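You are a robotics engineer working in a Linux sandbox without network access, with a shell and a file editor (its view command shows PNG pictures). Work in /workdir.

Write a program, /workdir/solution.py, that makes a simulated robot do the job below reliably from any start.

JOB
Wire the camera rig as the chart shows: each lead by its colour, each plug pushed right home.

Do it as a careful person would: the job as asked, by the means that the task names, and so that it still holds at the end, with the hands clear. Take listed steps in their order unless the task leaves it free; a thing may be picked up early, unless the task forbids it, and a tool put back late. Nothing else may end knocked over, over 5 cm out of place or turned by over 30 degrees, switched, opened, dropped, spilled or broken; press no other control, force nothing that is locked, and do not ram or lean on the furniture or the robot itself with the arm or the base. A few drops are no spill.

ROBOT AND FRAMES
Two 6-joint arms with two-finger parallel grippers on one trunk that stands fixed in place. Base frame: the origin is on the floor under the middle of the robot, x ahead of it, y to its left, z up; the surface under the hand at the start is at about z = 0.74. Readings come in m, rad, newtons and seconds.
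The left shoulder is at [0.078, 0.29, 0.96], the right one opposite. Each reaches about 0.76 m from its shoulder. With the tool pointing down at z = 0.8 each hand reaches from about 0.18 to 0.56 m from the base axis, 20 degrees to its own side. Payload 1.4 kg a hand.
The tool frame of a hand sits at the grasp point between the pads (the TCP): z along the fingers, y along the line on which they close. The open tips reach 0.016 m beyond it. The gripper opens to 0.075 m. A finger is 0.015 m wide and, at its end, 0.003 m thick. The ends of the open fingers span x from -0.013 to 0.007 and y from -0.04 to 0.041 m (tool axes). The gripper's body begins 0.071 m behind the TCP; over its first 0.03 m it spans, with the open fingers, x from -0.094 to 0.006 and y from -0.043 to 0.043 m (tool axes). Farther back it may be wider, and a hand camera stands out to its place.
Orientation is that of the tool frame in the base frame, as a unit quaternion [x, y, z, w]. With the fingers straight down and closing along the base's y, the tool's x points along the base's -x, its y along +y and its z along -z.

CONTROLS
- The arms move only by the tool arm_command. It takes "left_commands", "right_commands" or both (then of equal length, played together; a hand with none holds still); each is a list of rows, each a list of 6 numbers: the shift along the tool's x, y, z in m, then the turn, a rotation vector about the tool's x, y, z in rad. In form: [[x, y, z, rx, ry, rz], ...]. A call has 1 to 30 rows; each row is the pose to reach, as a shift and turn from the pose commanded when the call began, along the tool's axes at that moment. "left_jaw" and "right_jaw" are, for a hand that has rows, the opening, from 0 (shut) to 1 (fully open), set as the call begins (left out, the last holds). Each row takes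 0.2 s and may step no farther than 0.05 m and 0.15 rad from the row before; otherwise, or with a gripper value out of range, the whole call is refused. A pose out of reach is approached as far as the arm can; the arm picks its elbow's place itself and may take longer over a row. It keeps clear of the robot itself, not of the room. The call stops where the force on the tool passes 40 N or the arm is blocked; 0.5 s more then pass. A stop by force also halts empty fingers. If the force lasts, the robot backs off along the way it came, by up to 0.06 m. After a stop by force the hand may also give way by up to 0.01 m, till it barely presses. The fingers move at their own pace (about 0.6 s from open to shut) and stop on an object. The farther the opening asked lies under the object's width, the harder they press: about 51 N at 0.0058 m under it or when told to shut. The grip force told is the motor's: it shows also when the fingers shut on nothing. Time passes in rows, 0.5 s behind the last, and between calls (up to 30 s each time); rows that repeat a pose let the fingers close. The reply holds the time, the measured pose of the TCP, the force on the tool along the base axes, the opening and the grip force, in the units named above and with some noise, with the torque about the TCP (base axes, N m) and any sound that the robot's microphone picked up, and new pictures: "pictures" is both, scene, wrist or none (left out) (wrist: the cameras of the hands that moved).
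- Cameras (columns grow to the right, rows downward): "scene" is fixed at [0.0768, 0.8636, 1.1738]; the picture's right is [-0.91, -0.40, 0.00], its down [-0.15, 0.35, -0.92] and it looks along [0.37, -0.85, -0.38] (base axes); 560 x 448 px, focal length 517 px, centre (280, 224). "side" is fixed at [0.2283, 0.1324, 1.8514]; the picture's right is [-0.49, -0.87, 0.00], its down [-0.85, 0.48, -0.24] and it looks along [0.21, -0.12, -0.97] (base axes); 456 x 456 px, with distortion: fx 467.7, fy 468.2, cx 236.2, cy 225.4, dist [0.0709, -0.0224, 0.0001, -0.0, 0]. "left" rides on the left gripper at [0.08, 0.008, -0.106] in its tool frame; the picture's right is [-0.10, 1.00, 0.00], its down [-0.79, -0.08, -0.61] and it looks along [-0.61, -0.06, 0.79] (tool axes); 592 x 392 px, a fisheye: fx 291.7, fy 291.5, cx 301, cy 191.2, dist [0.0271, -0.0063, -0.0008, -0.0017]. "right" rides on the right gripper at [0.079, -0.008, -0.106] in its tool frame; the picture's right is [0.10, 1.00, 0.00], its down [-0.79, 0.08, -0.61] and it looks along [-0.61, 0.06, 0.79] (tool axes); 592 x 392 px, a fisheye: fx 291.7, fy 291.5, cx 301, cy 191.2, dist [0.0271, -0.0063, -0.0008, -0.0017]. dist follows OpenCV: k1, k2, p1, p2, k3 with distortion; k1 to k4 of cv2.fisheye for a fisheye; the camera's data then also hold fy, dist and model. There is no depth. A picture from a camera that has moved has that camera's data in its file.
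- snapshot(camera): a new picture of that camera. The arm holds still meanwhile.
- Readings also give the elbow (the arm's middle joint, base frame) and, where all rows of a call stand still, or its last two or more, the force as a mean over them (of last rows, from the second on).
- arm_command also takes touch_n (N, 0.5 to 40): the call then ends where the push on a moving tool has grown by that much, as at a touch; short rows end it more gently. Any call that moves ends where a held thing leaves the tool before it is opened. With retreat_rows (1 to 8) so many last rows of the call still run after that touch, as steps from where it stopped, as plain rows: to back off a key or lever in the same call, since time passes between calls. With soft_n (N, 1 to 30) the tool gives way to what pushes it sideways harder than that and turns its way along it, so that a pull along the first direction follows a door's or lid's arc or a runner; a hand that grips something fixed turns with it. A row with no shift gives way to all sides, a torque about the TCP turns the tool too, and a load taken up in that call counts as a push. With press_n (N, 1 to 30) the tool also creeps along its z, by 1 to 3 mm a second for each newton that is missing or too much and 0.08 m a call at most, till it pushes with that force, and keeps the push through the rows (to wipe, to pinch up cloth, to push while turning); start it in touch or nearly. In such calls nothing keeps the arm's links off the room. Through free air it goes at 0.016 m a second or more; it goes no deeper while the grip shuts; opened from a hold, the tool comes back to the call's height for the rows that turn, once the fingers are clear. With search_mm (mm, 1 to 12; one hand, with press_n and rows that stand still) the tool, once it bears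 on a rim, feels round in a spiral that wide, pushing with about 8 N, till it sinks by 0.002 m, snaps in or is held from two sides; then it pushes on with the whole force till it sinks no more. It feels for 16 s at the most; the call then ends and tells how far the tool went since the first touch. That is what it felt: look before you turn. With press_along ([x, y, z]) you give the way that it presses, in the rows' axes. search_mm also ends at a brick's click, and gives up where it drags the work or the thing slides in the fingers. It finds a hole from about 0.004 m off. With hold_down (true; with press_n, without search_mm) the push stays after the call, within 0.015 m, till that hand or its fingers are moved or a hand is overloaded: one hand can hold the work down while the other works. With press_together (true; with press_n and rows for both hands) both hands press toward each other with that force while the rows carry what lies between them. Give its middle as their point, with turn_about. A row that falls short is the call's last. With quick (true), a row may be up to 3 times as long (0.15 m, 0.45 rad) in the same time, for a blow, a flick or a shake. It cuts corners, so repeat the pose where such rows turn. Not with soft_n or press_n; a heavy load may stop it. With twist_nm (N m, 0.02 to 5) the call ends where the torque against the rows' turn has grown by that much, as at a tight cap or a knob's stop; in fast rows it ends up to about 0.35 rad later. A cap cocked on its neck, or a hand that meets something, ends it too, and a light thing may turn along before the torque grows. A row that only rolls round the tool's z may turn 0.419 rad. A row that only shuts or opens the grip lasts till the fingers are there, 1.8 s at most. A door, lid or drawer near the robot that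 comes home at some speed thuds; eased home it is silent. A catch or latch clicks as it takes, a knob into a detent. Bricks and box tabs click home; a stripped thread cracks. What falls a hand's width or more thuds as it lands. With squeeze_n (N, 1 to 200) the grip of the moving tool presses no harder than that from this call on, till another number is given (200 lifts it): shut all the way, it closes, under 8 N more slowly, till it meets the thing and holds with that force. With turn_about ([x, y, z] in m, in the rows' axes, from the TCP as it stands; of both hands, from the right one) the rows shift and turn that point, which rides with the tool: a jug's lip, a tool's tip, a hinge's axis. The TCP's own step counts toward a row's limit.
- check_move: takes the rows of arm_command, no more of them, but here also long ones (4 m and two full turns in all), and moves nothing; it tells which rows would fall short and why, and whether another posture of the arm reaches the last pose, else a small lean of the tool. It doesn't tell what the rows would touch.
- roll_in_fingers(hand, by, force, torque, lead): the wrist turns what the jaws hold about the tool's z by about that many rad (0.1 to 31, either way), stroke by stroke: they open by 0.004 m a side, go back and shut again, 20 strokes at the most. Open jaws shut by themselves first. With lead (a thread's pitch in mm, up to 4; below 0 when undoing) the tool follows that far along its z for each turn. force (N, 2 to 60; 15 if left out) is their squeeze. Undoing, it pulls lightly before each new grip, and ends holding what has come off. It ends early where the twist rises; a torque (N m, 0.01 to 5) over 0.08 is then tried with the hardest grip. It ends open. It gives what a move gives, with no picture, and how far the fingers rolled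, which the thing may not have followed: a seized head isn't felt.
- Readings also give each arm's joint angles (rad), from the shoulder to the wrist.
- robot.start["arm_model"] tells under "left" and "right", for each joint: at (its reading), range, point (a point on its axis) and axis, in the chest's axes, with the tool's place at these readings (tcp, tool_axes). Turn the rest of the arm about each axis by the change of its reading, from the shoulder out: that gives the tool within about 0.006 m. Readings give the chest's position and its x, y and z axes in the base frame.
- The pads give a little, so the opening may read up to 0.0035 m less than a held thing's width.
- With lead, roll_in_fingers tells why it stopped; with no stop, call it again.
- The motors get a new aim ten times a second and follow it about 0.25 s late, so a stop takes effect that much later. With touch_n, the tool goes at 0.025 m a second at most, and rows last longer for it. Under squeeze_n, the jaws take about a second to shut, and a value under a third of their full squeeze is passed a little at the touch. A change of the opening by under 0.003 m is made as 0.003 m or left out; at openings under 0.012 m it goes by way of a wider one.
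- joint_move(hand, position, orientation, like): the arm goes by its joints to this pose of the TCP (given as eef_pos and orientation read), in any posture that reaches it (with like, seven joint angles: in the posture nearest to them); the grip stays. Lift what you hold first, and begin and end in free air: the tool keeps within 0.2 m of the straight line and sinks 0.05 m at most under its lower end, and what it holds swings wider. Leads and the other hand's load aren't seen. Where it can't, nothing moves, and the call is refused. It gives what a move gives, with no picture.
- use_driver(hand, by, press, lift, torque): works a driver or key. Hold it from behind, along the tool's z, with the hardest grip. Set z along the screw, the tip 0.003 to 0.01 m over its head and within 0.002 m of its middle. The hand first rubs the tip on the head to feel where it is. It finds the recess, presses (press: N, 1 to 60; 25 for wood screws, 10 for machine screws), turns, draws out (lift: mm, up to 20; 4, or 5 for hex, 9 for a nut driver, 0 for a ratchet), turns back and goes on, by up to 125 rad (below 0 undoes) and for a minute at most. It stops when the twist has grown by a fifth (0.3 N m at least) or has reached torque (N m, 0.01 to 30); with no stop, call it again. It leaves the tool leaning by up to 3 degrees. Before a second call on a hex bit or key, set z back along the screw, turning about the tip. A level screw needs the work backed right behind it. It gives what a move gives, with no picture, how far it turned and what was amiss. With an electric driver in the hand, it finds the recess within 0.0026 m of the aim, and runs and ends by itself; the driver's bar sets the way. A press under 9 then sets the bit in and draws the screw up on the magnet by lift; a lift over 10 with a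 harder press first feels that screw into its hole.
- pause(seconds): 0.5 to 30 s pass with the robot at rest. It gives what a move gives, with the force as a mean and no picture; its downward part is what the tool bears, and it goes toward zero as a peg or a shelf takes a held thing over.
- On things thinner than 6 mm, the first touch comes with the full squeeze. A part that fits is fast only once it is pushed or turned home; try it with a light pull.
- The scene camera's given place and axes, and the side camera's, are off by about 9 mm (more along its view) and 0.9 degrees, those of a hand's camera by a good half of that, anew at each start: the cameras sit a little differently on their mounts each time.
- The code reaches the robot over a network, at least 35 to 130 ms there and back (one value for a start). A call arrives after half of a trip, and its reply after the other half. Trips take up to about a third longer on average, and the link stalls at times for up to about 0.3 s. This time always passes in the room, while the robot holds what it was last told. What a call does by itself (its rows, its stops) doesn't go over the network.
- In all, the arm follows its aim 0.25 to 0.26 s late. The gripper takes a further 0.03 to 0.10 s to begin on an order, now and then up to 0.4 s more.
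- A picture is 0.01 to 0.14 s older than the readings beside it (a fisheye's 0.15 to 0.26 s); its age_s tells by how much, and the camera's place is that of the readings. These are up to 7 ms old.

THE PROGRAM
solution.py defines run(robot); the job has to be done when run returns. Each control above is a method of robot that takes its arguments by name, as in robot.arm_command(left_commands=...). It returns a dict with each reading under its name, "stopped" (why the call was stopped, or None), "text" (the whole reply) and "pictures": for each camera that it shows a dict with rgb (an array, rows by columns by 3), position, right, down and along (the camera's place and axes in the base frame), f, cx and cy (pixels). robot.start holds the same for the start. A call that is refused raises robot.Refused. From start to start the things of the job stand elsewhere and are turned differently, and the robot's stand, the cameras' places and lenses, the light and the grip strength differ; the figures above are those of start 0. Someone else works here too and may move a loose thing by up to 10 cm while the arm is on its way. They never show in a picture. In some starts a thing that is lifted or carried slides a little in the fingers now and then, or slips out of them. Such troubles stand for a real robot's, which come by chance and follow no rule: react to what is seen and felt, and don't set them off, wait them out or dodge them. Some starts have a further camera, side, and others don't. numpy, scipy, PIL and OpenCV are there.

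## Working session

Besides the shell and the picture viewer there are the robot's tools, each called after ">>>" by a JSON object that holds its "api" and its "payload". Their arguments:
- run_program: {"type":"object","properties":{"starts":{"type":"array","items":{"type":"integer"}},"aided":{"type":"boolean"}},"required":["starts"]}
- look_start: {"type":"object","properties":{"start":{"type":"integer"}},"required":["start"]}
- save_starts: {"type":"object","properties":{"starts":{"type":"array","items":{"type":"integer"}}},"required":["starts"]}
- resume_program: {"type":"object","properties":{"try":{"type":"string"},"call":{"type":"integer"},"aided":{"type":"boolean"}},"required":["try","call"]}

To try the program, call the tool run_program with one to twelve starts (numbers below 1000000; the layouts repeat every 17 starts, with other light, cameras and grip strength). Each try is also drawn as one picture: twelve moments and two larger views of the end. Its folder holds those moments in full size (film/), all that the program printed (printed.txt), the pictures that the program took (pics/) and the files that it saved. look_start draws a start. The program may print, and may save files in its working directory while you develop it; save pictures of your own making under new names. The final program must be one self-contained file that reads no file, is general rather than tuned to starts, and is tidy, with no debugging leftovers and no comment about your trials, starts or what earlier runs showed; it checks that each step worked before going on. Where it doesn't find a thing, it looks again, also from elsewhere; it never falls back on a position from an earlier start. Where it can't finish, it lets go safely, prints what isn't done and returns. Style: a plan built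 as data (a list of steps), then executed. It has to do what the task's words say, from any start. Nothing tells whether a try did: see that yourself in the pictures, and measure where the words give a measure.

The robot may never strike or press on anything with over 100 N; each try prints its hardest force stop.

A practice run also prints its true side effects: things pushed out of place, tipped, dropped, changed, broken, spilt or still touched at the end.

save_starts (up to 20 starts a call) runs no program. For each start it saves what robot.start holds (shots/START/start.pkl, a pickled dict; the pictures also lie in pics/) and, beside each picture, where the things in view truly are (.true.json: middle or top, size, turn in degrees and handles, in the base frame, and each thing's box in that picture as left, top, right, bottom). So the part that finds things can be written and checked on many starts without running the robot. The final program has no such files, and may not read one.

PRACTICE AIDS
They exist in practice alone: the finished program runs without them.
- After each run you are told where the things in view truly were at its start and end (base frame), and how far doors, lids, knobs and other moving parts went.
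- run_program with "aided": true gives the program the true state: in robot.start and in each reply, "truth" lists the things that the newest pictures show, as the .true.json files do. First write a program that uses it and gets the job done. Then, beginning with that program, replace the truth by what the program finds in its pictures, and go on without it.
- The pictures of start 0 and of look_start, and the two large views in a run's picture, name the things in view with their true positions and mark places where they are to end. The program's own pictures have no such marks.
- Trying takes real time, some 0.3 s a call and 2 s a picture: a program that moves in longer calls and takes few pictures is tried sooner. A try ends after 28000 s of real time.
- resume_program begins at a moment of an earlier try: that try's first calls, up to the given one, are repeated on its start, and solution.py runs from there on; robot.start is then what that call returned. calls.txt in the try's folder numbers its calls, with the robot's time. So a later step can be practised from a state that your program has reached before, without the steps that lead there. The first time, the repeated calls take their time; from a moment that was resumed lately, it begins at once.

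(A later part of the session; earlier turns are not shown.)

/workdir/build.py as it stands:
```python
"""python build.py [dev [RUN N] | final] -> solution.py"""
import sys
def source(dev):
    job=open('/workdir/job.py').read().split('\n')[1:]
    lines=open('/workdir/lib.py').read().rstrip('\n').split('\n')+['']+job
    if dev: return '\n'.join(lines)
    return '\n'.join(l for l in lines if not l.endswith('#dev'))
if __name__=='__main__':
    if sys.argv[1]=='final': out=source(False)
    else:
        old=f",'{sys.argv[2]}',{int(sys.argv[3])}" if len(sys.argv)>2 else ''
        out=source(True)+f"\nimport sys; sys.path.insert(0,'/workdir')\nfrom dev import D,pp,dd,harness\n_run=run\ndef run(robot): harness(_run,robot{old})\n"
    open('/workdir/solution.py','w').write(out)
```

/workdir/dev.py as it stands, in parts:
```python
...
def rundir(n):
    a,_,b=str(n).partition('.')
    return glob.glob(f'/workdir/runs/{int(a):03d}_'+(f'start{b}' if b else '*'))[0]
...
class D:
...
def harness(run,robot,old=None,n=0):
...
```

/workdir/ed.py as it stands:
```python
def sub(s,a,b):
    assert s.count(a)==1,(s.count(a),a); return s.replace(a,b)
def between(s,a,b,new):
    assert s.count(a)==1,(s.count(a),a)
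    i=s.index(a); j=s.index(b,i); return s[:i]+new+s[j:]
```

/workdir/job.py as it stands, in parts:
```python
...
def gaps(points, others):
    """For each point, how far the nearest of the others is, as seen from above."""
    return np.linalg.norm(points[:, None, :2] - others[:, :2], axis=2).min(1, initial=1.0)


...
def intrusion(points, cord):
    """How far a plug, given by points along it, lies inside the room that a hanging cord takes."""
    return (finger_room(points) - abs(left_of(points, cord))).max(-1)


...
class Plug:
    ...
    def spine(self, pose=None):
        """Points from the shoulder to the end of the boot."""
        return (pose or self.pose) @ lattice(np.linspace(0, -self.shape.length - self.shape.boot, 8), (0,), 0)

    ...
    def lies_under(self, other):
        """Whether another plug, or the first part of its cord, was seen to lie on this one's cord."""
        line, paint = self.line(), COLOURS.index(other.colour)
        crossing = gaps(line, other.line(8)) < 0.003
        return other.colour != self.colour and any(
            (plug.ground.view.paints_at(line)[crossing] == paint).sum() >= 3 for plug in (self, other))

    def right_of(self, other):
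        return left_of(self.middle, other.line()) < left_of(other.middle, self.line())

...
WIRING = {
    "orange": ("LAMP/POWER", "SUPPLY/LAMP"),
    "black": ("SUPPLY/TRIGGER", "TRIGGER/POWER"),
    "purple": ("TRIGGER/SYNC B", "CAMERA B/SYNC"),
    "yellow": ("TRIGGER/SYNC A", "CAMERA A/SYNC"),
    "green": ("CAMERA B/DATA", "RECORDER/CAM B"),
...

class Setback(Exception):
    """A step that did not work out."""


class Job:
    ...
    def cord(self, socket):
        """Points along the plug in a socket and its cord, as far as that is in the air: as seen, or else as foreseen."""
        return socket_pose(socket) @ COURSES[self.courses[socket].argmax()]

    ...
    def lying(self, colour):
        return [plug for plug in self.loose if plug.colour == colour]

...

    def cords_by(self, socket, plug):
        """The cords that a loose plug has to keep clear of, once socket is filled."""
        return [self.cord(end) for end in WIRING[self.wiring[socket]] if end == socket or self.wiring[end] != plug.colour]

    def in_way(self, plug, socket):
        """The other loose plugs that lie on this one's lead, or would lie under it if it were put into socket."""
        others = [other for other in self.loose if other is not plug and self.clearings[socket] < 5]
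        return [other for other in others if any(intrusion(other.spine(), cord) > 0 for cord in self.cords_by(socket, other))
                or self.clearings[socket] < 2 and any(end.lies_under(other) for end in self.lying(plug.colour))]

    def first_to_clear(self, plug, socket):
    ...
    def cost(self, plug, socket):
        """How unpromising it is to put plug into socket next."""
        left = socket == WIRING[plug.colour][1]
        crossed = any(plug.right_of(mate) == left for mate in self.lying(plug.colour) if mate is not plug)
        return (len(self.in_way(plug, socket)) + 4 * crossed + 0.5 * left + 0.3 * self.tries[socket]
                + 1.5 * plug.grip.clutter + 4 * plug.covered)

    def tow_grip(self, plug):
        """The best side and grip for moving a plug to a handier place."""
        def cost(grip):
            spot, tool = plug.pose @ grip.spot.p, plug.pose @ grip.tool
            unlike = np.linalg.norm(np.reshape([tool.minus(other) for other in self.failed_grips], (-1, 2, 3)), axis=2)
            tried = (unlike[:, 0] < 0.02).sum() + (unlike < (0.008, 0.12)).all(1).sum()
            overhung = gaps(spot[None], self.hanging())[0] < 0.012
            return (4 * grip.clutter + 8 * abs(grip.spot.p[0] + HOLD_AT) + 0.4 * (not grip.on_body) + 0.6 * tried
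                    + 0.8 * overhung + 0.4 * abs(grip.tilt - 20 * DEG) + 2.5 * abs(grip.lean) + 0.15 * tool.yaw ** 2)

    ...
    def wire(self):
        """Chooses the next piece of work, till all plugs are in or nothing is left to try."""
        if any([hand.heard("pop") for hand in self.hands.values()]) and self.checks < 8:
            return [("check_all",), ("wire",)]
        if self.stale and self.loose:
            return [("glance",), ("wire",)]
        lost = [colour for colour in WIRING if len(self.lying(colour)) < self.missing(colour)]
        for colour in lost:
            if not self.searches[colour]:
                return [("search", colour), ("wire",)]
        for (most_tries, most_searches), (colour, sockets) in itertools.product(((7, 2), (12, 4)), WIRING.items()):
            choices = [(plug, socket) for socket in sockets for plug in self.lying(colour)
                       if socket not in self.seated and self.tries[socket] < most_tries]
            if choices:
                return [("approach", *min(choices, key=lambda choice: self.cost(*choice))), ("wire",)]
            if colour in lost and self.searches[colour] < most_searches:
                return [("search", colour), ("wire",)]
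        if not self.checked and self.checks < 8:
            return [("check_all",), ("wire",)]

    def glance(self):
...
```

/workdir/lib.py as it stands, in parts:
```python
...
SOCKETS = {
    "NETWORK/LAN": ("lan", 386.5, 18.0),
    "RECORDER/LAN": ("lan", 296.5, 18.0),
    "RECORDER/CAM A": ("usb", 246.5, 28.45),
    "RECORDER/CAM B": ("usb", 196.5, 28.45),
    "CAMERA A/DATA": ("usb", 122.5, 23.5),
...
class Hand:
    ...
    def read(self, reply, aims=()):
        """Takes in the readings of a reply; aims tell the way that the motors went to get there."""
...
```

```bash
cd /workdir && cp job.py old/job41.py && cp lib.py old/lib41.py && cat > e4.py <<'E'
from ed import sub
s=open('job.py').read()
s=sub(s,'''    def right_of(self, other):
''','''    def crowds(self, other):
        """Whether this plug, itself free to be taken, lies where the fingers would have to get at another."""
        return self.grip.clutter < 0.3 < other.grip.clutter and gaps(self.spine(), other.spine()[2:5]).min() < 0.027

    def right_of(self, other):
''')
s=sub(s,'''    def cords_by(self, socket, plug):
        """The cords that a loose plug has to keep clear of, once socket is filled."""
        return [self.cord(end) for end in WIRING[self.wiring[socket]] if end == socket or self.wiring[end] != plug.colour]
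''','''    def goes_between(self, plug, colour):
        """Whether a plug already lies between another lead's ends, as its socket does; it then goes in between them."""
        socket, (first, last) = WIRING[plug.colour][0], WIRING[colour]
        return (SOCKETS[first][1] < SOCKETS[socket][1] < SOCKETS[last][1] and self.tries[socket] < 3
                and not {socket, last} & self.seated and any(plug.right_of(end) for end in self.lying(colour))
                and all(plug.right_of(mate) for mate in self.lying(plug.colour) if mate is not plug))

    def cords_by(self, socket, plug):
        """The cords that a loose plug has to keep clear of, once socket is filled."""
        colour = self.wiring[socket]
        ends = [socket] if colour == plug.colour or self.goes_between(plug, colour) else WIRING[colour]
        return [self.cord(end) for end in ends]
''')
s=sub(s,'''        """The other loose plugs that lie on this one's lead, or would lie under it if it were put into socket."""
        others = [other for other in self.loose if other is not plug and self.clearings[socket] < 5]
        return [other for other in others if any(intrusion(other.spine(), cord) > 0 for cord in self.cords_by(socket, other))
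                or self.clearings[socket] < 2 and any(end.lies_under(other) for end in self.lying(plug.colour))]
''','''        """The other loose plugs that would lie under this one's lead if it were put into socket, or that hamper it now."""
        def hampers(other):
            return other.crowds(plug) or any(end.lies_under(other) for end in self.lying(plug.colour))

        others = [other for other in self.loose if other is not plug and self.clearings[socket] < 5]
        return [other for other in others if any(intrusion(other.spine(), cord) > 0 for cord in self.cords_by(socket, other))
                or self.clearings[socket] < 3 and hampers(other)]
''')
s=sub(s,"4 * crossed + 0.5 * left + 0.3","6 * crossed + 3 * left + 0.5")
s=sub(s,'''            if choices:
                return [("approach", *min(choices, key=lambda choice: self.cost(*choice))), ("wire",)]
''','''            if choices:
                plug, socket = min(choices, key=lambda choice: self.cost(*choice))
                for other in self.loose:
                    if socket == sockets[1] and self.goes_between(other, colour):
                        return [("approach", other, WIRING[other.colour][0]), ("wire",)]
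                return [("approach", plug, socket), ("wire",)]
''')
open('job.py','w').write(s)
E
python e4.py && cat > shadow.py <<'E'
"""python shadow.py RUN.START ...: what the present code would choose at each choice of an earlier run"""
import sys,io,contextlib,copy
from dev import *
import build
N={'__name__':'n'}; exec(compile(build.source(True)+"\nfrom dev import D,pp,dd\n",'new','exec'),N)
def desc(job,step):
    if not step or step[0][0]!='approach': return str(step and step[0])
    _,p,s=step[0]; w=job.in_way(p,s)
    f=lambda p:f"{p.colour[:2]}({p.pose.p[0]*1e3:.0f},{p.pose.p[1]*1e3:.0f},{np.degrees(p.pose.yaw):.0f} c{p.grip.clutter:.2f})"
    return f"{f(p)} {s} "+(' >'+f(w[0]) if w else '')
for run in sys.argv[1:]:
    g={'__name__':'x'}; exec(compile(open(rundir(run)+'/solution.py').read(),'sol','exec'),g)
    old=g['Job'].wire; out=[]
    def wire(self):
        step=old(self); a=desc(self,step)
        if step and step[0][0]=='approach':
            J,P=self.__class__,g['Plug']
            self.__class__=N['Job']
            for p in self.loose: p.__class__=N['Plug']
            b=desc(self,self.wire())
            self.__class__=J
            for p in self.loose: p.__class__=P
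            if a!=b: out.append(f'  [{len(D.robot.log)}] {a}   => {b}')
        return step
    g['Job'].wire=wire; D.store=False
    try:
        with contextlib.redirect_stdout(io.StringIO()): harness(g['_run'],None,run,10**6)
    except (EOFError,AssertionError) as e: out.append('  end '+type(e).__name__+str(len(D.robot.log)))
    print(run,'layout',int(run.split('.')[1])%17); print('\n'.join(out),flush=True)
E
export OMP_NUM_THREADS=1 OPENBLAS_NUM_THREADS=1
(time python shadow.py 41.137 41.142 41.140 41.146 41.147 41.157 39.145 39.120 39.1050 39.1054 39.1006 39.1016 > /tmp/sh1.txt 2>&1) 2>/tmp/t1 &
python shadow.py 41.159 41.162 41.164 41.176 41.179 41.193 39.1044 39.1070 39.1093 39.1069 39.1040 > /tmp/sh2.txt 2>&1; wait; cat /tmp/sh1.txt /tmp/sh2.txt /tmp/t1
```

```text
Still running in the background as job /tmp/bash_jobs.1000/262b04741fb6 (pid 17056).
```

```bash
cat /tmp/sh1.txt /tmp/sh2.txt
```

```text
41.137 layout 1
  [20] or(-51,-335,35 c0.03) SUPPLY/LAMP    => or(-21,-376,35 c0.22) LAMP/POWER  >or(-51,-335,35 c0.03)
  [102] pu(-157,-45,17 c0.00) TRIGGER/SYNC B  >ye(-30,-32,-9 c0.13)   => pu(-157,-45,17 c0.00) TRIGGER/SYNC B 
  [114] pu(-157,-46,17 c0.32) TRIGGER/SYNC B  >ye(-30,-32,-9 c0.11)   => pu(-157,-46,17 c0.32) TRIGGER/SYNC B 
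  [146] pu(-166,9,54 c0.00) CAMERA B/SYNC  >ye(-69,-2,15 c0.06)   => ye(-69,-2,15 c0.06) TRIGGER/SYNC A  >pu(-166,9,54 c0.00)
  [159] pu(-160,16,61 c0.26) CAMERA B/SYNC    => ye(-87,28,29 c0.08) TRIGGER/SYNC A  >pu(-160,16,61 c0.26)
  [172] pu(-144,24,56 c0.34) CAMERA B/SYNC  >ye(-67,-34,-25 c0.13)   => ye(-67,-34,-25 c0.13) TRIGGER/SYNC A  >pu(-144,24,56 c0.34)
  [185] pu(-142,25,61 c0.56) CAMERA B/SYNC    => ye(-62,19,-3 c0.11) TRIGGER/SYNC A  >pu(-142,25,61 c0.56)
  [230] ye(-58,19,14 c0.08) TRIGGER/SYNC A  >gr(-12,111,31 c0.00)   => ye(-58,19,14 c0.08) TRIGGER/SYNC A 
  [241] ye(-58,19,13 c0.16) TRIGGER/SYNC A  >gr(-11,111,30 c0.00)   => ye(-58,19,13 c0.16) TRIGGER/SYNC A 
41.142 layout 6
  [69] bl(-12,-233,-17 c0.00) TRIGGER/POWER    => bl(-30,-281,-20 c0.00) SUPPLY/TRIGGER  >bl(-12,-233,-17 c0.00)
  [270] gr(-114,133,54 c0.02) RECORDER/CAM B  >re(-56,199,-16 c0.07)   => gr(-97,133,76 c0.68) CAMERA B/DATA  >gr(-114,133,54 c0.02)
  [281] gr(-113,132,52 c0.01) RECORDER/CAM B  >re(-56,198,-16 c0.11)   => gr(-97,133,77 c0.64) CAMERA B/DATA  >re(-56,198,-16 c0.11)
  [292] gr(-114,132,53 c0.01) RECORDER/CAM B    => gr(-97,133,76 c0.64) CAMERA B/DATA  >gr(-114,132,53 c0.01)
41.140 layout 4
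  [98] pu(-96,-100,10 c0.00) CAMERA B/SYNC  >ye(-29,-7,24 c0.12)   => pu(-95,-151,-18 c0.00) TRIGGER/SYNC B  >pu(-96,-100,10 c0.00)
  [111] pu(-96,-100,10 c0.00) CAMERA B/SYNC  >ye(-29,-7,24 c0.10)   => pu(-95,-151,-17 c0.00) TRIGGER/SYNC B  >pu(-96,-100,10 c0.00)
  [122] pu(-97,-101,10 c0.00) CAMERA B/SYNC    => pu(-95,-151,-16 c0.00) TRIGGER/SYNC B  >pu(-97,-101,10 c0.00)
41.146 layout 10
  [60] bl(-39,-234,-15 c0.00) TRIGGER/POWER    => bl(-78,-264,-6 c0.00) SUPPLY/TRIGGER  >bl(-39,-234,-15 c0.00)
  [274] re(-71,296,55 c0.52) CAMERA A/DATA    => re(-71,296,55 c0.52) CAMERA A/DATA  >re(-90,312,51 c0.01)
41.147 layout 11
  [56] or(-77,-270,38 c0.74) SUPPLY/LAMP    => or(-77,-270,38 c0.74) SUPPLY/LAMP  >bl(-89,-264,23 c0.19)
  [186] pu(-54,-118,-26 c0.00) CAMERA B/SYNC  >ye(-69,-29,-7 c0.10)   => pu(-83,-139,-22 c0.00) TRIGGER/SYNC B  >pu(-54,-118,-26 c0.00)
  [199] pu(-54,-118,-26 c0.00) CAMERA B/SYNC  >ye(-69,-29,-7 c0.10)   => pu(-83,-139,-21 c0.00) TRIGGER/SYNC B  >ye(-69,-29,-7 c0.10)
  [210] pu(-54,-119,-27 c0.00) CAMERA B/SYNC    => pu(-83,-139,-22 c0.00) TRIGGER/SYNC B  >pu(-54,-119,-27 c0.00)
  [253] ye(-77,45,-2 c0.48) TRIGGER/SYNC A    => ye(-77,45,-2 c0.48) TRIGGER/SYNC A  >ye(-109,59,32 c0.18)
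  [375] re(-55,357,34 c0.44) RECORDER/CAM A    => re(-55,357,34 c0.44) RECORDER/CAM A  >wh(-80,365,1 c0.25)
41.157 layout 4
  [90] pu(-127,-119,-7 c0.00) CAMERA B/SYNC  >ye(-29,-7,24 c0.07)   => pu(-143,-155,-28 c0.00) TRIGGER/SYNC B  >pu(-127,-119,-7 c0.00)
  [103] pu(-127,-120,-6 c0.00) CAMERA B/SYNC  >ye(-29,-7,24 c0.11)   => pu(-143,-156,-28 c0.00) TRIGGER/SYNC B  >ye(-29,-7,24 c0.11)
  [114] pu(-127,-120,-6 c0.00) CAMERA B/SYNC    => pu(-143,-156,-27 c0.00) TRIGGER/SYNC B  >pu(-127,-120,-6 c0.00)
39.145 layout 9

41.159 layout 6
  [51] bl(-12,-233,-17 c0.00) TRIGGER/POWER    => bl(-30,-281,-20 c0.00) SUPPLY/TRIGGER  >bl(-12,-233,-17 c0.00)
  [300] gr(-150,114,45 c0.00) RECORDER/CAM B  >re(-56,198,-16 c0.17)   => gr(-114,112,67 c0.00) CAMERA B/DATA  >gr(-150,114,45 c0.00)
  [311] gr(-149,113,45 c0.00) RECORDER/CAM B  >re(-56,198,-16 c0.02)   => gr(-113,111,67 c0.00) CAMERA B/DATA  >re(-56,198,-16 c0.02)
  [322] gr(-148,112,43 c0.00) RECORDER/CAM B    => gr(-113,111,67 c0.00) CAMERA B/DATA  >gr(-148,112,43 c0.00)
  [392] wh(-21,365,-10 c0.00) NETWORK/LAN    => wh(-23,312,-13 c0.39) RECORDER/LAN 
41.162 layout 9

41.164 layout 11
  [56] or(-77,-272,36 c0.53) SUPPLY/LAMP    => or(-77,-272,36 c0.53) SUPPLY/LAMP  >bl(-90,-262,22 c0.11)
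  [187] pu(-56,-118,-26 c0.00) CAMERA B/SYNC  >ye(-69,-29,-7 c0.15)   => pu(-88,-138,-19 c0.00) TRIGGER/SYNC B  >pu(-56,-118,-26 c0.00)
  [200] pu(-56,-117,-26 c0.00) CAMERA B/SYNC  >ye(-69,-29,-6 c0.12)   => pu(-88,-138,-19 c0.00) TRIGGER/SYNC B  >ye(-69,-29,-6 c0.12)
  [211] pu(-56,-117,-26 c0.00) CAMERA B/SYNC    => pu(-88,-138,-19 c0.00) TRIGGER/SYNC B  >pu(-56,-117,-26 c0.00)
  [369] re(-63,363,36 c0.62) RECORDER/CAM A    => re(-63,363,36 c0.62) RECORDER/CAM A  >wh(-84,369,6 c0.19)
41.176 layout 6
  [52] bl(-12,-233,-17 c0.00) TRIGGER/POWER    => bl(-30,-280,-20 c0.00) SUPPLY/TRIGGER  >bl(-12,-233,-17 c0.00)
41.179 layout 9

41.193 layout 6

39.1044 layout 7

39.1070 layout 16
```

```bash
cd /workdir && cat /tmp/sh1.txt | tail -n +42; tail -n +27 /tmp/sh2.txt; kill -- -$(cat /tmp/bash_jobs.1000/262b04741fb6/pid); cat > e4.py <<'E'
from ed import sub
s=open('job.py').read()
s=sub(s,'''        left = socket == WIRING[plug.colour][1]
        crossed = any(plug.right_of(mate) == left for mate in self.lying(plug.colour) if mate is not plug)
        return (len(self.in_way(plug, socket)) + 6 * crossed + 3 * left + 0.5 * self.tries[socket]
                + 1.5 * plug.grip.clutter + 4 * plug.covered)
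''','''        left = socket == WIRING[plug.colour][1]
        crossed = any(plug.right_of(mate) == left for mate in self.lying(plug.colour) if mate is not plug)
        # The end that has to pass over another lead's cord goes first, while its own cord is slack.
        across = any(between(other, plug.colour) for other in self.seated)
        return (len(self.in_way(plug, socket)) + 6 * crossed + left * (2.5 if across else 0.5) + 0.3 * self.tries[socket]
                + 1.5 * plug.grip.clutter + 4 * plug.covered)
''')
s=sub(s,'''        socket, (first, last) = WIRING[plug.colour][0], WIRING[colour]
        return (SOCKETS[first][1] < SOCKETS[socket][1] < SOCKETS[last][1] and self.tries[socket] < 3
                and not {socket, last} & self.seated and any(plug.right_of(end) for end in self.lying(colour))
''','''        socket = WIRING[plug.colour][0]
        return (between(socket, colour) and self.tries[socket] < 3 and not {socket, WIRING[colour][1]} & self.seated
                and any(plug.right_of(end) for end in self.lying(colour))
''')
s=sub(s,'''class Setback(Exception):
''','''def between(socket, colour):
    """Whether a socket lies between the two that a lead of this colour joins."""
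    right, left = WIRING[colour]
    return SOCKETS[right][1] < SOCKETS[socket][1] < SOCKETS[left][1]


class Setback(Exception):
''')
open('job.py','w').write(s)
E
python e4.py; sed -i 's/cap=480/cap=650/' dev.py; python build.py dev; python -c "print([(s,s%17) for s in (205,222,239,256,273,210,227,244,261,278,215,214)])"
```

```text
[(205, 1), (222, 1), (239, 1), (256, 1), (273, 1), (210, 6), (227, 6), (244, 6), (261, 6), (278, 6), (215, 11), (214, 10)]
```

>>> {"api": "run_program", "payload": {"starts": [205,222,239,256,273,210,227,244,261,278,215,214]}}

```text
start 205: the program ran to its end; ended at 759 s after 314 calls; force stops 0; side effects: none; picture: runs/042_start205/film.png
truly, at the start (base frame, m): white lead middle [0.356, 0.372, 0.743]; white plug middle [0.467, 0.418, 0.747], turned -79.0 degrees; white plug middle [0.477, 0.369, 0.747], turned -79.0 degrees; red lead middle [0.296, 0.201, 0.743]; red plug middle [0.408, 0.24, 0.746], turned -83.0 degrees; red plug middle [0.414, 0.191, 0.746], turned -83.0 degrees; green lead middle [0.4, 0.06, 0.743]; green plug middle [0.485, 0.144, 0.746], turned -58.0 degrees; green plug middle [0.512, 0.101, 0.746], turned -58.0 degrees; yellow lead middle [0.381, 0.009, 0.746]; yellow plug middle [0.501, 0.019, 0.746], turned -98.0 degrees; yellow plug middle [0.494, -0.031, 0.746], turned -98.0 degrees; purple lead middle [0.248, -0.063, 0.743]; purple plug middle [0.354, -0.004, 0.746], turned -73.0 degrees; purple plug middle [0.369, -0.052, 0.746], turned -73.0 degrees; black lead middle [0.398, -0.204, 0.743]
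truly, at the end (base frame, m): white lead middle [0.41, 0.339, 0.763]; white plug middle [0.525, 0.385, 0.782], turned -90.0 degrees; white plug middle [0.525, 0.295, 0.782], turned -90.0 degrees; red lead middle [0.411, 0.183, 0.764]; red plug middle [0.523, 0.245, 0.782], turned -90.0 degrees; red plug middle [0.523, 0.121, 0.782], turned -90.0 degrees; green lead middle [0.416, 0.105, 0.763]; green plug middle [0.523, 0.195, 0.782], turned -90.0 degrees; green plug middle [0.523, 0.016, 0.781], turned -90.0 degrees; yellow lead middle [0.416, -0.011, 0.762]; yellow plug middle [0.525, 0.079, 0.781], turned -89.0 degrees; yellow plug middle [0.525, -0.098, 0.781], turned -90.0 degrees; purple lead middle [0.411, -0.086, 0.761]; purple plug middle [0.525, -0.026, 0.781], turned -90.0 degrees; purple plug middle [0.525, -0.143, 0.781], turned -90.0 degrees; black lead middle [0.409, -0.227, 0.763]
314 calls 0 setbacks; All plugs are in.

start 222: the program ran to its end; ended at 849 s after 346 calls; force stops 0; side effects: none; picture: runs/042_start222/film.png
truly, at the start (base frame, m): white lead middle [0.356, 0.372, 0.743]; white plug middle [0.468, 0.418, 0.747], turned -79.0 degrees; white plug middle [0.477, 0.369, 0.747], turned -79.0 degrees; red lead middle [0.296, 0.201, 0.743]; red plug middle [0.409, 0.24, 0.746], turned -83.0 degrees; red plug middle [0.415, 0.19, 0.746], turned -83.0 degrees; green lead middle [0.4, 0.06, 0.743]; green plug middle [0.485, 0.144, 0.746], turned -58.0 degrees; green plug middle [0.512, 0.101, 0.746], turned -58.0 degrees; yellow lead middle [0.381, 0.009, 0.746]; yellow plug middle [0.501, 0.019, 0.746], turned -98.0 degrees; yellow plug middle [0.494, -0.031, 0.746], turned -98.0 degrees; purple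 lead middle [0.248, -0.063, 0.743]; purple plug middle [0.354, -0.005, 0.746], turned -73.0 degrees; purple plug middle [0.369, -0.052, 0.746], turned -73.0 degrees; black lead middle [0.398, -0.204, 0.743]
truly, at the end (base frame, m): white lead middle [0.41, 0.339, 0.762]; white plug middle [0.525, 0.385, 0.781], turned -90.0 degrees; white plug middle [0.525, 0.295, 0.782], turned -90.0 degrees; red lead middle [0.411, 0.182, 0.762]; red plug middle [0.523, 0.245, 0.781], turned -90.0 degrees; red plug middle [0.523, 0.121, 0.781], turned -90.0 degrees; green lead middle [0.416, 0.105, 0.762]; green plug middle [0.523, 0.195, 0.781], turned -90.0 degrees; green plug middle [0.523, 0.016, 0.781], turned -90.0 degrees; yellow lead middle [0.416, -0.011, 0.761]; yellow plug middle [0.525, 0.079, 0.781], turned -90.0 degrees; yellow plug middle [0.525, -0.098, 0.781], turned -90.0 degrees; purple lead middle [0.411, -0.086, 0.761]; purple plug middle [0.525, -0.026, 0.781], turned -90.0 degrees; purple plug middle [0.525, -0.143, 0.781], turned -90.0 degrees; black lead middle [0.409, -0.228, 0.762]
346 calls 0 setbacks; All plugs are in.

start 239: the program ran to its end; ended at 935 s after 372 calls; force stops 0; side effects: none; picture: runs/042_start239/film.png
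truly, at the start (base frame, m): white lead middle [0.356, 0.372, 0.743]; white plug middle [0.468, 0.418, 0.747], turned -79.0 degrees; white plug middle [0.477, 0.369, 0.747], turned -79.0 degrees; red lead middle [0.296, 0.201, 0.743]; red plug middle [0.409, 0.24, 0.746], turned -83.0 degrees; red plug middle [0.415, 0.19, 0.746], turned -83.0 degrees; green lead middle [0.4, 0.06, 0.743]; green plug middle [0.485, 0.144, 0.746], turned -58.0 degrees; green plug middle [0.512, 0.101, 0.746], turned -58.0 degrees; yellow lead middle [0.381, 0.009, 0.746]; yellow plug middle [0.501, 0.019, 0.746], turned -98.0 degrees; yellow plug middle [0.494, -0.031, 0.746], turned -98.0 degrees; purple lead middle [0.248, -0.063, 0.743]; purple plug middle [0.354, -0.005, 0.746], turned -73.0 degrees; purple plug middle [0.369, -0.052, 0.746], turned -73.0 degrees; black lead middle [0.398, -0.204, 0.743]
truly, at the end (base frame, m): white lead middle [0.41, 0.338, 0.762]; white plug middle [0.525, 0.385, 0.781], turned -90.0 degrees; white plug middle [0.525, 0.295, 0.782], turned -90.0 degrees; red lead middle [0.411, 0.182, 0.763]; red plug middle [0.523, 0.245, 0.782], turned -90.0 degrees; red plug middle [0.523, 0.121, 0.781], turned -90.0 degrees; green lead middle [0.416, 0.105, 0.762]; green plug middle [0.523, 0.195, 0.782], turned -90.0 degrees; green plug middle [0.523, 0.016, 0.781], turned -90.0 degrees; yellow lead middle [0.416, -0.011, 0.762]; yellow plug middle [0.526, 0.079, 0.781], turned -90.0 degrees; yellow plug middle [0.525, -0.098, 0.781], turned -90.0 degrees; purple lead middle [0.411, -0.085, 0.761]; purple plug middle [0.525, -0.026, 0.781], turned -90.0 degrees; purple plug middle [0.525, -0.143, 0.781], turned -90.0 degrees; black lead middle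 [0.409, -0.229, 0.761]
372 calls 0 setbacks; All plugs are in.

start 256: the program ran to its end; ended at 827 s after 342 calls; force stops 0; side effects: none; picture: runs/042_start256/film.png
truly, at the start (base frame, m): white lead middle [0.356, 0.372, 0.743]; white plug middle [0.467, 0.418, 0.747], turned -79.0 degrees; white plug middle [0.477, 0.369, 0.747], turned -79.0 degrees; red lead middle [0.296, 0.201, 0.743]; red plug middle [0.408, 0.24, 0.746], turned -83.0 degrees; red plug middle [0.414, 0.191, 0.746], turned -83.0 degrees; green lead middle [0.4, 0.06, 0.743]; green plug middle [0.485, 0.144, 0.746], turned -58.0 degrees; green plug middle [0.512, 0.101, 0.746], turned -58.0 degrees; yellow lead middle [0.381, 0.009, 0.746]; yellow plug middle [0.501, 0.019, 0.746], turned -98.0 degrees; yellow plug middle [0.494, -0.031, 0.746], turned -98.0 degrees; purple lead middle [0.248, -0.063, 0.743]; purple plug middle [0.354, -0.004, 0.746], turned -73.0 degrees; purple plug middle [0.369, -0.052, 0.746], turned -73.0 degrees; black lead middle [0.398, -0.204, 0.743]
truly, at the end (base frame, m): white lead middle [0.41, 0.339, 0.762]; white plug middle [0.525, 0.385, 0.781], turned -90.0 degrees; white plug middle [0.524, 0.295, 0.782], turned -90.0 degrees; red lead middle [0.411, 0.183, 0.763]; red plug middle [0.523, 0.245, 0.782], turned -90.0 degrees; red plug middle [0.523, 0.121, 0.781], turned -90.0 degrees; green lead middle [0.416, 0.105, 0.763]; green plug middle [0.523, 0.195, 0.782], turned -90.0 degrees; green plug middle [0.523, 0.016, 0.781], turned -90.0 degrees; yellow lead middle [0.416, -0.011, 0.762]; yellow plug middle [0.525, 0.079, 0.781], turned -90.0 degrees; yellow plug middle [0.525, -0.098, 0.781], turned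 -90.0 degrees; purple lead middle [0.411, -0.086, 0.76]; purple plug middle [0.525, -0.026, 0.78], turned -90.0 degrees; purple plug middle [0.525, -0.143, 0.781], turned -90.0 degrees; black lead middle [0.409, -0.228, 0.762]
342 calls 0 setbacks; All plugs are in.

start 273: the program ran to its end; ended at 871 s after 364 calls; force stops 0; side effects: none; picture: runs/042_start273/film.png
truly, at the start (base frame, m): white lead middle [0.356, 0.372, 0.743]; white plug middle [0.467, 0.418, 0.747], turned -79.0 degrees; white plug middle [0.477, 0.369, 0.747], turned -79.0 degrees; red lead middle [0.296, 0.201, 0.743]; red plug middle [0.408, 0.24, 0.746], turned -83.0 degrees; red plug middle [0.414, 0.191, 0.746], turned -83.0 degrees; green lead middle [0.4, 0.06, 0.743]; green plug middle [0.485, 0.144, 0.746], turned -58.0 degrees; green plug middle [0.512, 0.101, 0.746], turned -58.0 degrees; yellow lead middle [0.381, 0.009, 0.746]; yellow plug middle [0.501, 0.019, 0.746], turned -98.0 degrees; yellow plug middle [0.494, -0.031, 0.746], turned -98.0 degrees; purple lead middle [0.248, -0.063, 0.743]; purple plug middle [0.354, -0.004, 0.746], turned -73.0 degrees; purple plug middle [0.369, -0.052, 0.746], turned -73.0 degrees; black lead middle [0.398, -0.204, 0.743]
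truly, at the end (base frame, m): white lead middle [0.41, 0.339, 0.762]; white plug middle [0.525, 0.385, 0.781], turned -90.0 degrees; white plug middle [0.525, 0.295, 0.781], turned -90.0 degrees; red lead middle [0.411, 0.183, 0.763]; red plug middle [0.523, 0.245, 0.782], turned -90.0 degrees; red plug middle [0.523, 0.121, 0.781], turned -90.0 degrees; green lead middle [0.416, 0.105, 0.762]; green plug middle [0.523, 0.195, 0.781], turned -90.0 degrees; green plug middle [0.523, 0.016, 0.781], turned -90.0 degrees; yellow lead middle [0.416, -0.011, 0.761]; yellow plug middle [0.525, 0.079, 0.781], turned -90.0 degrees; yellow plug middle [0.525, -0.098, 0.781], turned -90.0 degrees; purple lead middle [0.411, -0.086, 0.762]; purple plug middle [0.525, -0.026, 0.781], turned -90.0 degrees; purple plug middle [0.525, -0.143, 0.781], turned -90.0 degrees; black lead middle [0.409, -0.23, 0.761]
364 calls 0 setbacks; All plugs are in.

start 210: the program ran to its end; ended at 899 s after 365 calls; force stops 0; side effects: none; picture: runs/042_start210/film.png
truly, at the start (base frame, m): white lead middle [0.382, 0.366, 0.743]; white plug middle [0.503, 0.366, 0.747], turned -102.0 degrees; white plug middle [0.492, 0.317, 0.747], turned -102.0 degrees; red lead middle [0.363, 0.26, 0.743]; red plug middle [0.482, 0.25, 0.746], turned -107.0 degrees; red plug middle [0.467, 0.202, 0.746], turned -107.0 degrees; green lead middle [0.337, 0.05, 0.743]; green plug middle [0.431, 0.123, 0.746], turned -66.0 degrees; green plug middle [0.452, 0.078, 0.746], turned -65.0 degrees; yellow lead middle [0.279, 0.023, 0.746]; yellow plug middle [0.397, 0.013, 0.747], turned -106.0 degrees; yellow plug middle [0.385, -0.042, 0.746], turned -114.0 degrees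; purple lead middle [0.382, -0.143, 0.747]; purple plug middle [0.472, -0.075, 0.747], turned 133.0 degrees; purple plug middle [0.497, -0.112, 0.746], turned 102.0 degrees; black lead middle [0.392, -0.214, 0.744]
truly, at the end (base frame, m): white lead middle [0.41, 0.339, 0.761]; white plug middle [0.525, 0.385, 0.781], turned -90.0 degrees; white plug middle [0.525, 0.295, 0.781], turned -90.0 degrees; red lead middle [0.411, 0.182, 0.763]; red plug middle [0.523, 0.245, 0.781], turned -90.0 degrees; red plug middle [0.523, 0.121, 0.782], turned -90.0 degrees; green lead middle [0.419, 0.088, 0.764]; green plug middle [0.523, 0.195, 0.781], turned -90.0 degrees; green plug middle [0.523, 0.016, 0.781], turned -90.0 degrees; yellow lead middle [0.424, -0.009, 0.763]; yellow plug middle [0.526, 0.079, 0.781], turned -90.0 degrees; yellow plug middle [0.525, -0.098, 0.781], turned -91.0 degrees; purple lead middle [0.424, -0.101, 0.767]; purple plug middle [0.525, -0.026, 0.781], turned 91.0 degrees; purple plug middle [0.525, -0.143, 0.781], turned 90.0 degrees; black lead middle [0.42, -0.19, 0.761]
365 calls 0 setbacks; All plugs are in.

start 227: the program ran to its end; ended at 1024 s after 395 calls; force stops 0; side effects: none; picture: runs/042_start227/film.png
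truly, at the start (base frame, m): white lead middle [0.382, 0.366, 0.743]; white plug middle [0.503, 0.366, 0.747], turned -102.0 degrees; white plug middle [0.492, 0.317, 0.747], turned -102.0 degrees; red lead middle [0.363, 0.26, 0.743]; red plug middle [0.482, 0.25, 0.746], turned -107.0 degrees; red plug middle [0.467, 0.202, 0.746], turned -107.0 degrees; green lead middle [0.337, 0.05, 0.743]; green plug middle [0.431, 0.123, 0.746], turned -66.0 degrees; green plug middle [0.452, 0.078, 0.746], turned -65.0 degrees; yellow lead middle [0.279, 0.023, 0.746]; yellow plug middle [0.397, 0.013, 0.747], turned -106.0 degrees; yellow plug middle [0.385, -0.042, 0.746], turned -114.0 degrees; purple lead middle [0.382, -0.143, 0.747]; purple plug middle [0.472, -0.075, 0.747], turned 133.0 degrees; purple plug middle [0.497, -0.112, 0.746], turned 102.0 degrees; black lead middle [0.392, -0.214, 0.744]
truly, at the end (base frame, m): white lead middle [0.41, 0.339, 0.761]; white plug middle [0.525, 0.385, 0.781], turned -90.0 degrees; white plug middle [0.525, 0.295, 0.781], turned -90.0 degrees; red lead middle [0.411, 0.181, 0.762]; red plug middle [0.523, 0.245, 0.781], turned -90.0 degrees; red plug middle [0.523, 0.121, 0.781], turned -90.0 degrees; green lead middle [0.419, 0.087, 0.763]; green plug middle [0.523, 0.194, 0.781], turned -89.0 degrees; green plug middle [0.523, 0.016, 0.781], turned -90.0 degrees; yellow lead middle [0.424, -0.01, 0.763]; yellow plug middle [0.525, 0.079, 0.781], turned -90.0 degrees; yellow plug middle [0.525, -0.098, 0.781], turned -91.0 degrees; purple lead middle [0.424, -0.102, 0.767]; purple plug middle [0.525, -0.026, 0.781], turned 91.0 degrees; purple plug middle [0.525, -0.143, 0.781], turned 90.0 degrees; black lead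 middle [0.42, -0.19, 0.759]
395 calls 0 setbacks; All plugs are in.

start 244: the program ran to its end; ended at 1059 s after 431 calls; force stops 0; side effects: none; picture: runs/042_start244/film.png
truly, at the start (base frame, m): white lead middle [0.382, 0.366, 0.743]; white plug middle [0.503, 0.366, 0.747], turned -102.0 degrees; white plug middle [0.492, 0.317, 0.747], turned -102.0 degrees; red lead middle [0.363, 0.26, 0.743]; red plug middle [0.482, 0.25, 0.746], turned -107.0 degrees; red plug middle [0.467, 0.202, 0.746], turned -107.0 degrees; green lead middle [0.337, 0.05, 0.743]; green plug middle [0.431, 0.123, 0.746], turned -66.0 degrees; green plug middle [0.452, 0.078, 0.746], turned -65.0 degrees; yellow lead middle [0.279, 0.023, 0.746]; yellow plug middle [0.397, 0.013, 0.747], turned -106.0 degrees; yellow plug middle [0.385, -0.042, 0.746], turned -114.0 degrees; purple lead middle [0.382, -0.143, 0.747]; purple plug middle [0.472, -0.075, 0.747], turned 133.0 degrees; purple plug middle [0.497, -0.112, 0.746], turned 102.0 degrees; black lead middle [0.392, -0.214, 0.744]
truly, at the end (base frame, m): white lead middle [0.41, 0.341, 0.761]; white plug middle [0.525, 0.385, 0.781], turned -90.0 degrees; white plug middle [0.525, 0.295, 0.781], turned -90.0 degrees; red lead middle [0.411, 0.181, 0.763]; red plug middle [0.523, 0.245, 0.781], turned -90.0 degrees; red plug middle [0.523, 0.121, 0.781], turned -90.0 degrees; green lead middle [0.42, 0.087, 0.763]; green plug middle [0.523, 0.195, 0.781], turned -90.0 degrees; green plug middle [0.523, 0.016, 0.781], turned -90.0 degrees; yellow lead middle [0.424, -0.009, 0.763]; yellow plug middle [0.525, 0.079, 0.781], turned -89.0 degrees; yellow plug middle [0.525, -0.098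, 0.781], turned -91.0 degrees; purple lead middle [0.424, -0.1, 0.766]; purple plug middle [0.525, -0.027, 0.781], turned 91.0 degrees; purple plug middle [0.525, -0.143, 0.781], turned 90.0 degrees; black lead middle [0.421, -0.188, 0.762]
431 calls 0 setbacks; All plugs are in.

start 261: the program ran to its end; ended at 856 s after 351 calls; force stops 0; side effects: none; picture: runs/042_start261/film.png
truly, at the start (base frame, m): white lead middle [0.382, 0.366, 0.743]; white plug middle [0.503, 0.366, 0.747], turned -102.0 degrees; white plug middle [0.492, 0.317, 0.747], turned -102.0 degrees; red lead middle [0.363, 0.26, 0.743]; red plug middle [0.482, 0.25, 0.746], turned -107.0 degrees; red plug middle [0.467, 0.202, 0.746], turned -107.0 degrees; green lead middle [0.337, 0.05, 0.743]; green plug middle [0.431, 0.123, 0.746], turned -66.0 degrees; green plug middle [0.452, 0.078, 0.746], turned -65.0 degrees; yellow lead middle [0.279, 0.023, 0.746]; yellow plug middle [0.397, 0.013, 0.747], turned -106.0 degrees; yellow plug middle [0.385, -0.042, 0.746], turned -114.0 degrees; purple lead middle [0.382, -0.143, 0.747]; purple plug middle [0.472, -0.075, 0.747], turned 133.0 degrees; purple plug middle [0.497, -0.112, 0.746], turned 102.0 degrees; black lead middle [0.392, -0.214, 0.744]
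truly, at the end (base frame, m): white lead middle [0.41, 0.341, 0.762]; white plug middle [0.525, 0.385, 0.781], turned -90.0 degrees; white plug middle [0.525, 0.295, 0.781], turned -90.0 degrees; red lead middle [0.411, 0.182, 0.762]; red plug middle [0.523, 0.245, 0.781], turned -90.0 degrees; red plug middle [0.523, 0.121, 0.781], turned -90.0 degrees; green lead middle [0.419, 0.087, 0.764]; green plug middle [0.523, 0.195, 0.781], turned -90.0 degrees; green plug middle [0.523, 0.016, 0.781], turned -90.0 degrees; yellow lead middle [0.424, -0.009, 0.763]; yellow plug middle [0.525, 0.079, 0.781], turned -89.0 degrees; yellow plug middle [0.525, -0.098, 0.781], turned -91.0 degrees; purple lead middle [0.424, -0.101, 0.767]; purple plug middle [0.525, -0.026, 0.781], turned 90.0 degrees; purple plug middle [0.525, -0.143, 0.781], turned 90.0 degrees; black lead middle [0.42, -0.19, 0.759]
351 calls 0 setbacks; All plugs are in.

start 278: the program ran to its end; ended at 881 s after 361 calls; force stops 0; side effects: none; picture: runs/042_start278/film.png
truly, at the start (base frame, m): white lead middle [0.382, 0.366, 0.743]; white plug middle [0.503, 0.366, 0.747], turned -102.0 degrees; white plug middle [0.492, 0.317, 0.747], turned -102.0 degrees; red lead middle [0.363, 0.26, 0.743]; red plug middle [0.482, 0.25, 0.746], turned -107.0 degrees; red plug middle [0.467, 0.202, 0.746], turned -107.0 degrees; green lead middle [0.337, 0.05, 0.743]; green plug middle [0.431, 0.123, 0.746], turned -66.0 degrees; green plug middle [0.452, 0.078, 0.746], turned -65.0 degrees; yellow lead middle [0.279, 0.023, 0.746]; yellow plug middle [0.397, 0.013, 0.747], turned -106.0 degrees; yellow plug middle [0.385, -0.042, 0.746], turned -114.0 degrees; purple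 lead middle [0.382, -0.143, 0.747]; purple plug middle [0.472, -0.075, 0.747], turned 133.0 degrees; purple plug middle [0.497, -0.112, 0.746], turned 102.0 degrees; black lead middle [0.392, -0.214, 0.744]
truly, at the end (base frame, m): white lead middle [0.41, 0.342, 0.761]; white plug middle [0.525, 0.385, 0.781], turned -90.0 degrees; white plug middle [0.525, 0.295, 0.781], turned -91.0 degrees; red lead middle [0.411, 0.183, 0.762]; red plug middle [0.523, 0.245, 0.781], turned -91.0 degrees; red plug middle [0.523, 0.121, 0.781], turned -90.0 degrees; green lead middle [0.419, 0.087, 0.763]; green plug middle [0.523, 0.195, 0.78], turned -90.0 degrees; green plug middle [0.523, 0.016, 0.781], turned -90.0 degrees; yellow lead middle [0.424, -0.009, 0.763]; yellow plug middle [0.525, 0.079, 0.781], turned -90.0 degrees; yellow plug middle [0.525, -0.098, 0.781], turned -90.0 degrees; purple lead middle [0.424, -0.1, 0.766]; purple plug middle [0.525, -0.027, 0.781], turned 91.0 degrees; purple plug middle [0.525, -0.143, 0.781], turned 90.0 degrees; black lead middle [0.421, -0.189, 0.762]
361 calls 0 setbacks; All plugs are in.

start 215: the program ran to its end; ended at 945 s after 392 calls; force stops 2, the hardest at 40 N; side effects: none; picture: runs/042_start215/film.png
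truly, at the start (base frame, m): white lead middle [0.32, 0.342, 0.744]; white plug middle [0.438, 0.364, 0.747], turned -91.0 degrees; white plug middle [0.438, 0.32, 0.747], turned -89.0 degrees; red lead middle [0.35, 0.287, 0.744]; red plug middle [0.467, 0.268, 0.746], turned -109.0 degrees; red plug middle [0.45, 0.222, 0.746], turned -111.0 degrees; green lead middle [0.353, 0.099, 0.743]; green plug middle [0.458, 0.155, 0.746], turned -74.0 degrees; green plug middle [0.471, 0.106, 0.746], turned -74.0 degrees; yellow lead middle [0.342, 0.013, 0.743]; yellow plug middle [0.462, 0.022, 0.746], turned -98.0 degrees; yellow plug middle [0.456, -0.028, 0.746], turned -98.0 degrees; purple lead middle [0.358, -0.085, 0.743]; purple plug middle [0.476, -0.115, 0.746], turned -116.0 degrees; purple plug middle [0.454, -0.16, 0.746], turned -116.0 degrees; black lead middle [0.362, -0.274, 0.743]
truly, at the end (base frame, m): white lead middle [0.41, 0.339, 0.762]; white plug middle [0.525, 0.384, 0.781], turned -89.0 degrees; white plug middle [0.525, 0.295, 0.781], turned -90.0 degrees; red lead middle [0.411, 0.183, 0.762]; red plug middle [0.523, 0.245, 0.781], turned -91.0 degrees; red plug middle [0.523, 0.121, 0.781], turned -91.0 degrees; green lead middle [0.416, 0.106, 0.762]; green plug middle [0.523, 0.195, 0.781], turned -90.0 degrees; green plug middle [0.523, 0.016, 0.781], turned -91.0 degrees; yellow lead middle [0.416, -0.01, 0.762]; yellow plug middle [0.525, 0.079, 0.781], turned -90.0 degrees; yellow plug middle [0.525, -0.098, 0.781], turned -90.0 degrees; purple lead middle [0.411, -0.084, 0.761]; purple plug middle [0.525, -0.026, 0.781], turned -90.0 degrees; purple plug middle [0.525, -0.143, 0.781], turned -90.0 degrees; black lead middle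 [0.409, -0.225, 0.761]
392 calls 0 setbacks; All plugs are in.

start 214: the program ran to its end; ended at 723 s after 308 calls; force stops 0; side effects: none; picture: runs/042_start214/film.png
truly, at the start (base frame, m): white lead middle [0.374, 0.473, 0.743]; white plug middle [0.493, 0.456, 0.747], turned -110.0 degrees; white plug middle [0.476, 0.409, 0.747], turned -110.0 degrees; red lead middle [0.402, 0.252, 0.744]; red plug middle [0.488, 0.333, 0.746], turned -59.0 degrees; red plug middle [0.515, 0.291, 0.746], turned -59.0 degrees; green lead middle [0.358, 0.193, 0.743]; green plug middle [0.474, 0.198, 0.746], turned -98.0 degrees; green plug middle [0.47, 0.151, 0.746], turned -100.0 degrees; yellow lead middle [0.367, 0.117, 0.743]; yellow plug middle [0.486, 0.095, 0.746], turned -113.0 degrees; yellow plug middle [0.467, 0.049, 0.746], turned -113.0 degrees; purple lead middle [0.262, -0.146, 0.743]; purple plug middle [0.372, -0.095, 0.746], turned -77.0 degrees; purple plug middle [0.383, -0.144, 0.746], turned -77.0 degrees; black lead middle [0.366, -0.226, 0.743]
truly, at the end (base frame, m): white lead middle [0.41, 0.339, 0.762]; white plug middle [0.525, 0.385, 0.781], turned -90.0 degrees; white plug middle [0.525, 0.295, 0.782], turned -90.0 degrees; red lead middle [0.414, 0.164, 0.766]; red plug middle [0.523, 0.245, 0.782], turned -89.0 degrees; red plug middle [0.523, 0.121, 0.781], turned -90.0 degrees; green lead middle [0.423, 0.098, 0.763]; green plug middle [0.523, 0.195, 0.781], turned -90.0 degrees; green plug middle [0.523, 0.016, 0.781], turned -90.0 degrees; yellow lead middle [0.416, -0.01, 0.761]; yellow plug middle [0.525, 0.079, 0.781], turned -90.0 degrees; yellow plug middle [0.525, -0.098, 0.781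], turned -91.0 degrees; purple lead middle [0.411, -0.085, 0.762]; purple plug middle [0.525, -0.026, 0.781], turned -90.0 degrees; purple plug middle [0.525, -0.143, 0.781], turned -90.0 degrees; black lead middle [0.412, -0.214, 0.759]
308 calls 0 setbacks; All plugs are in.
```

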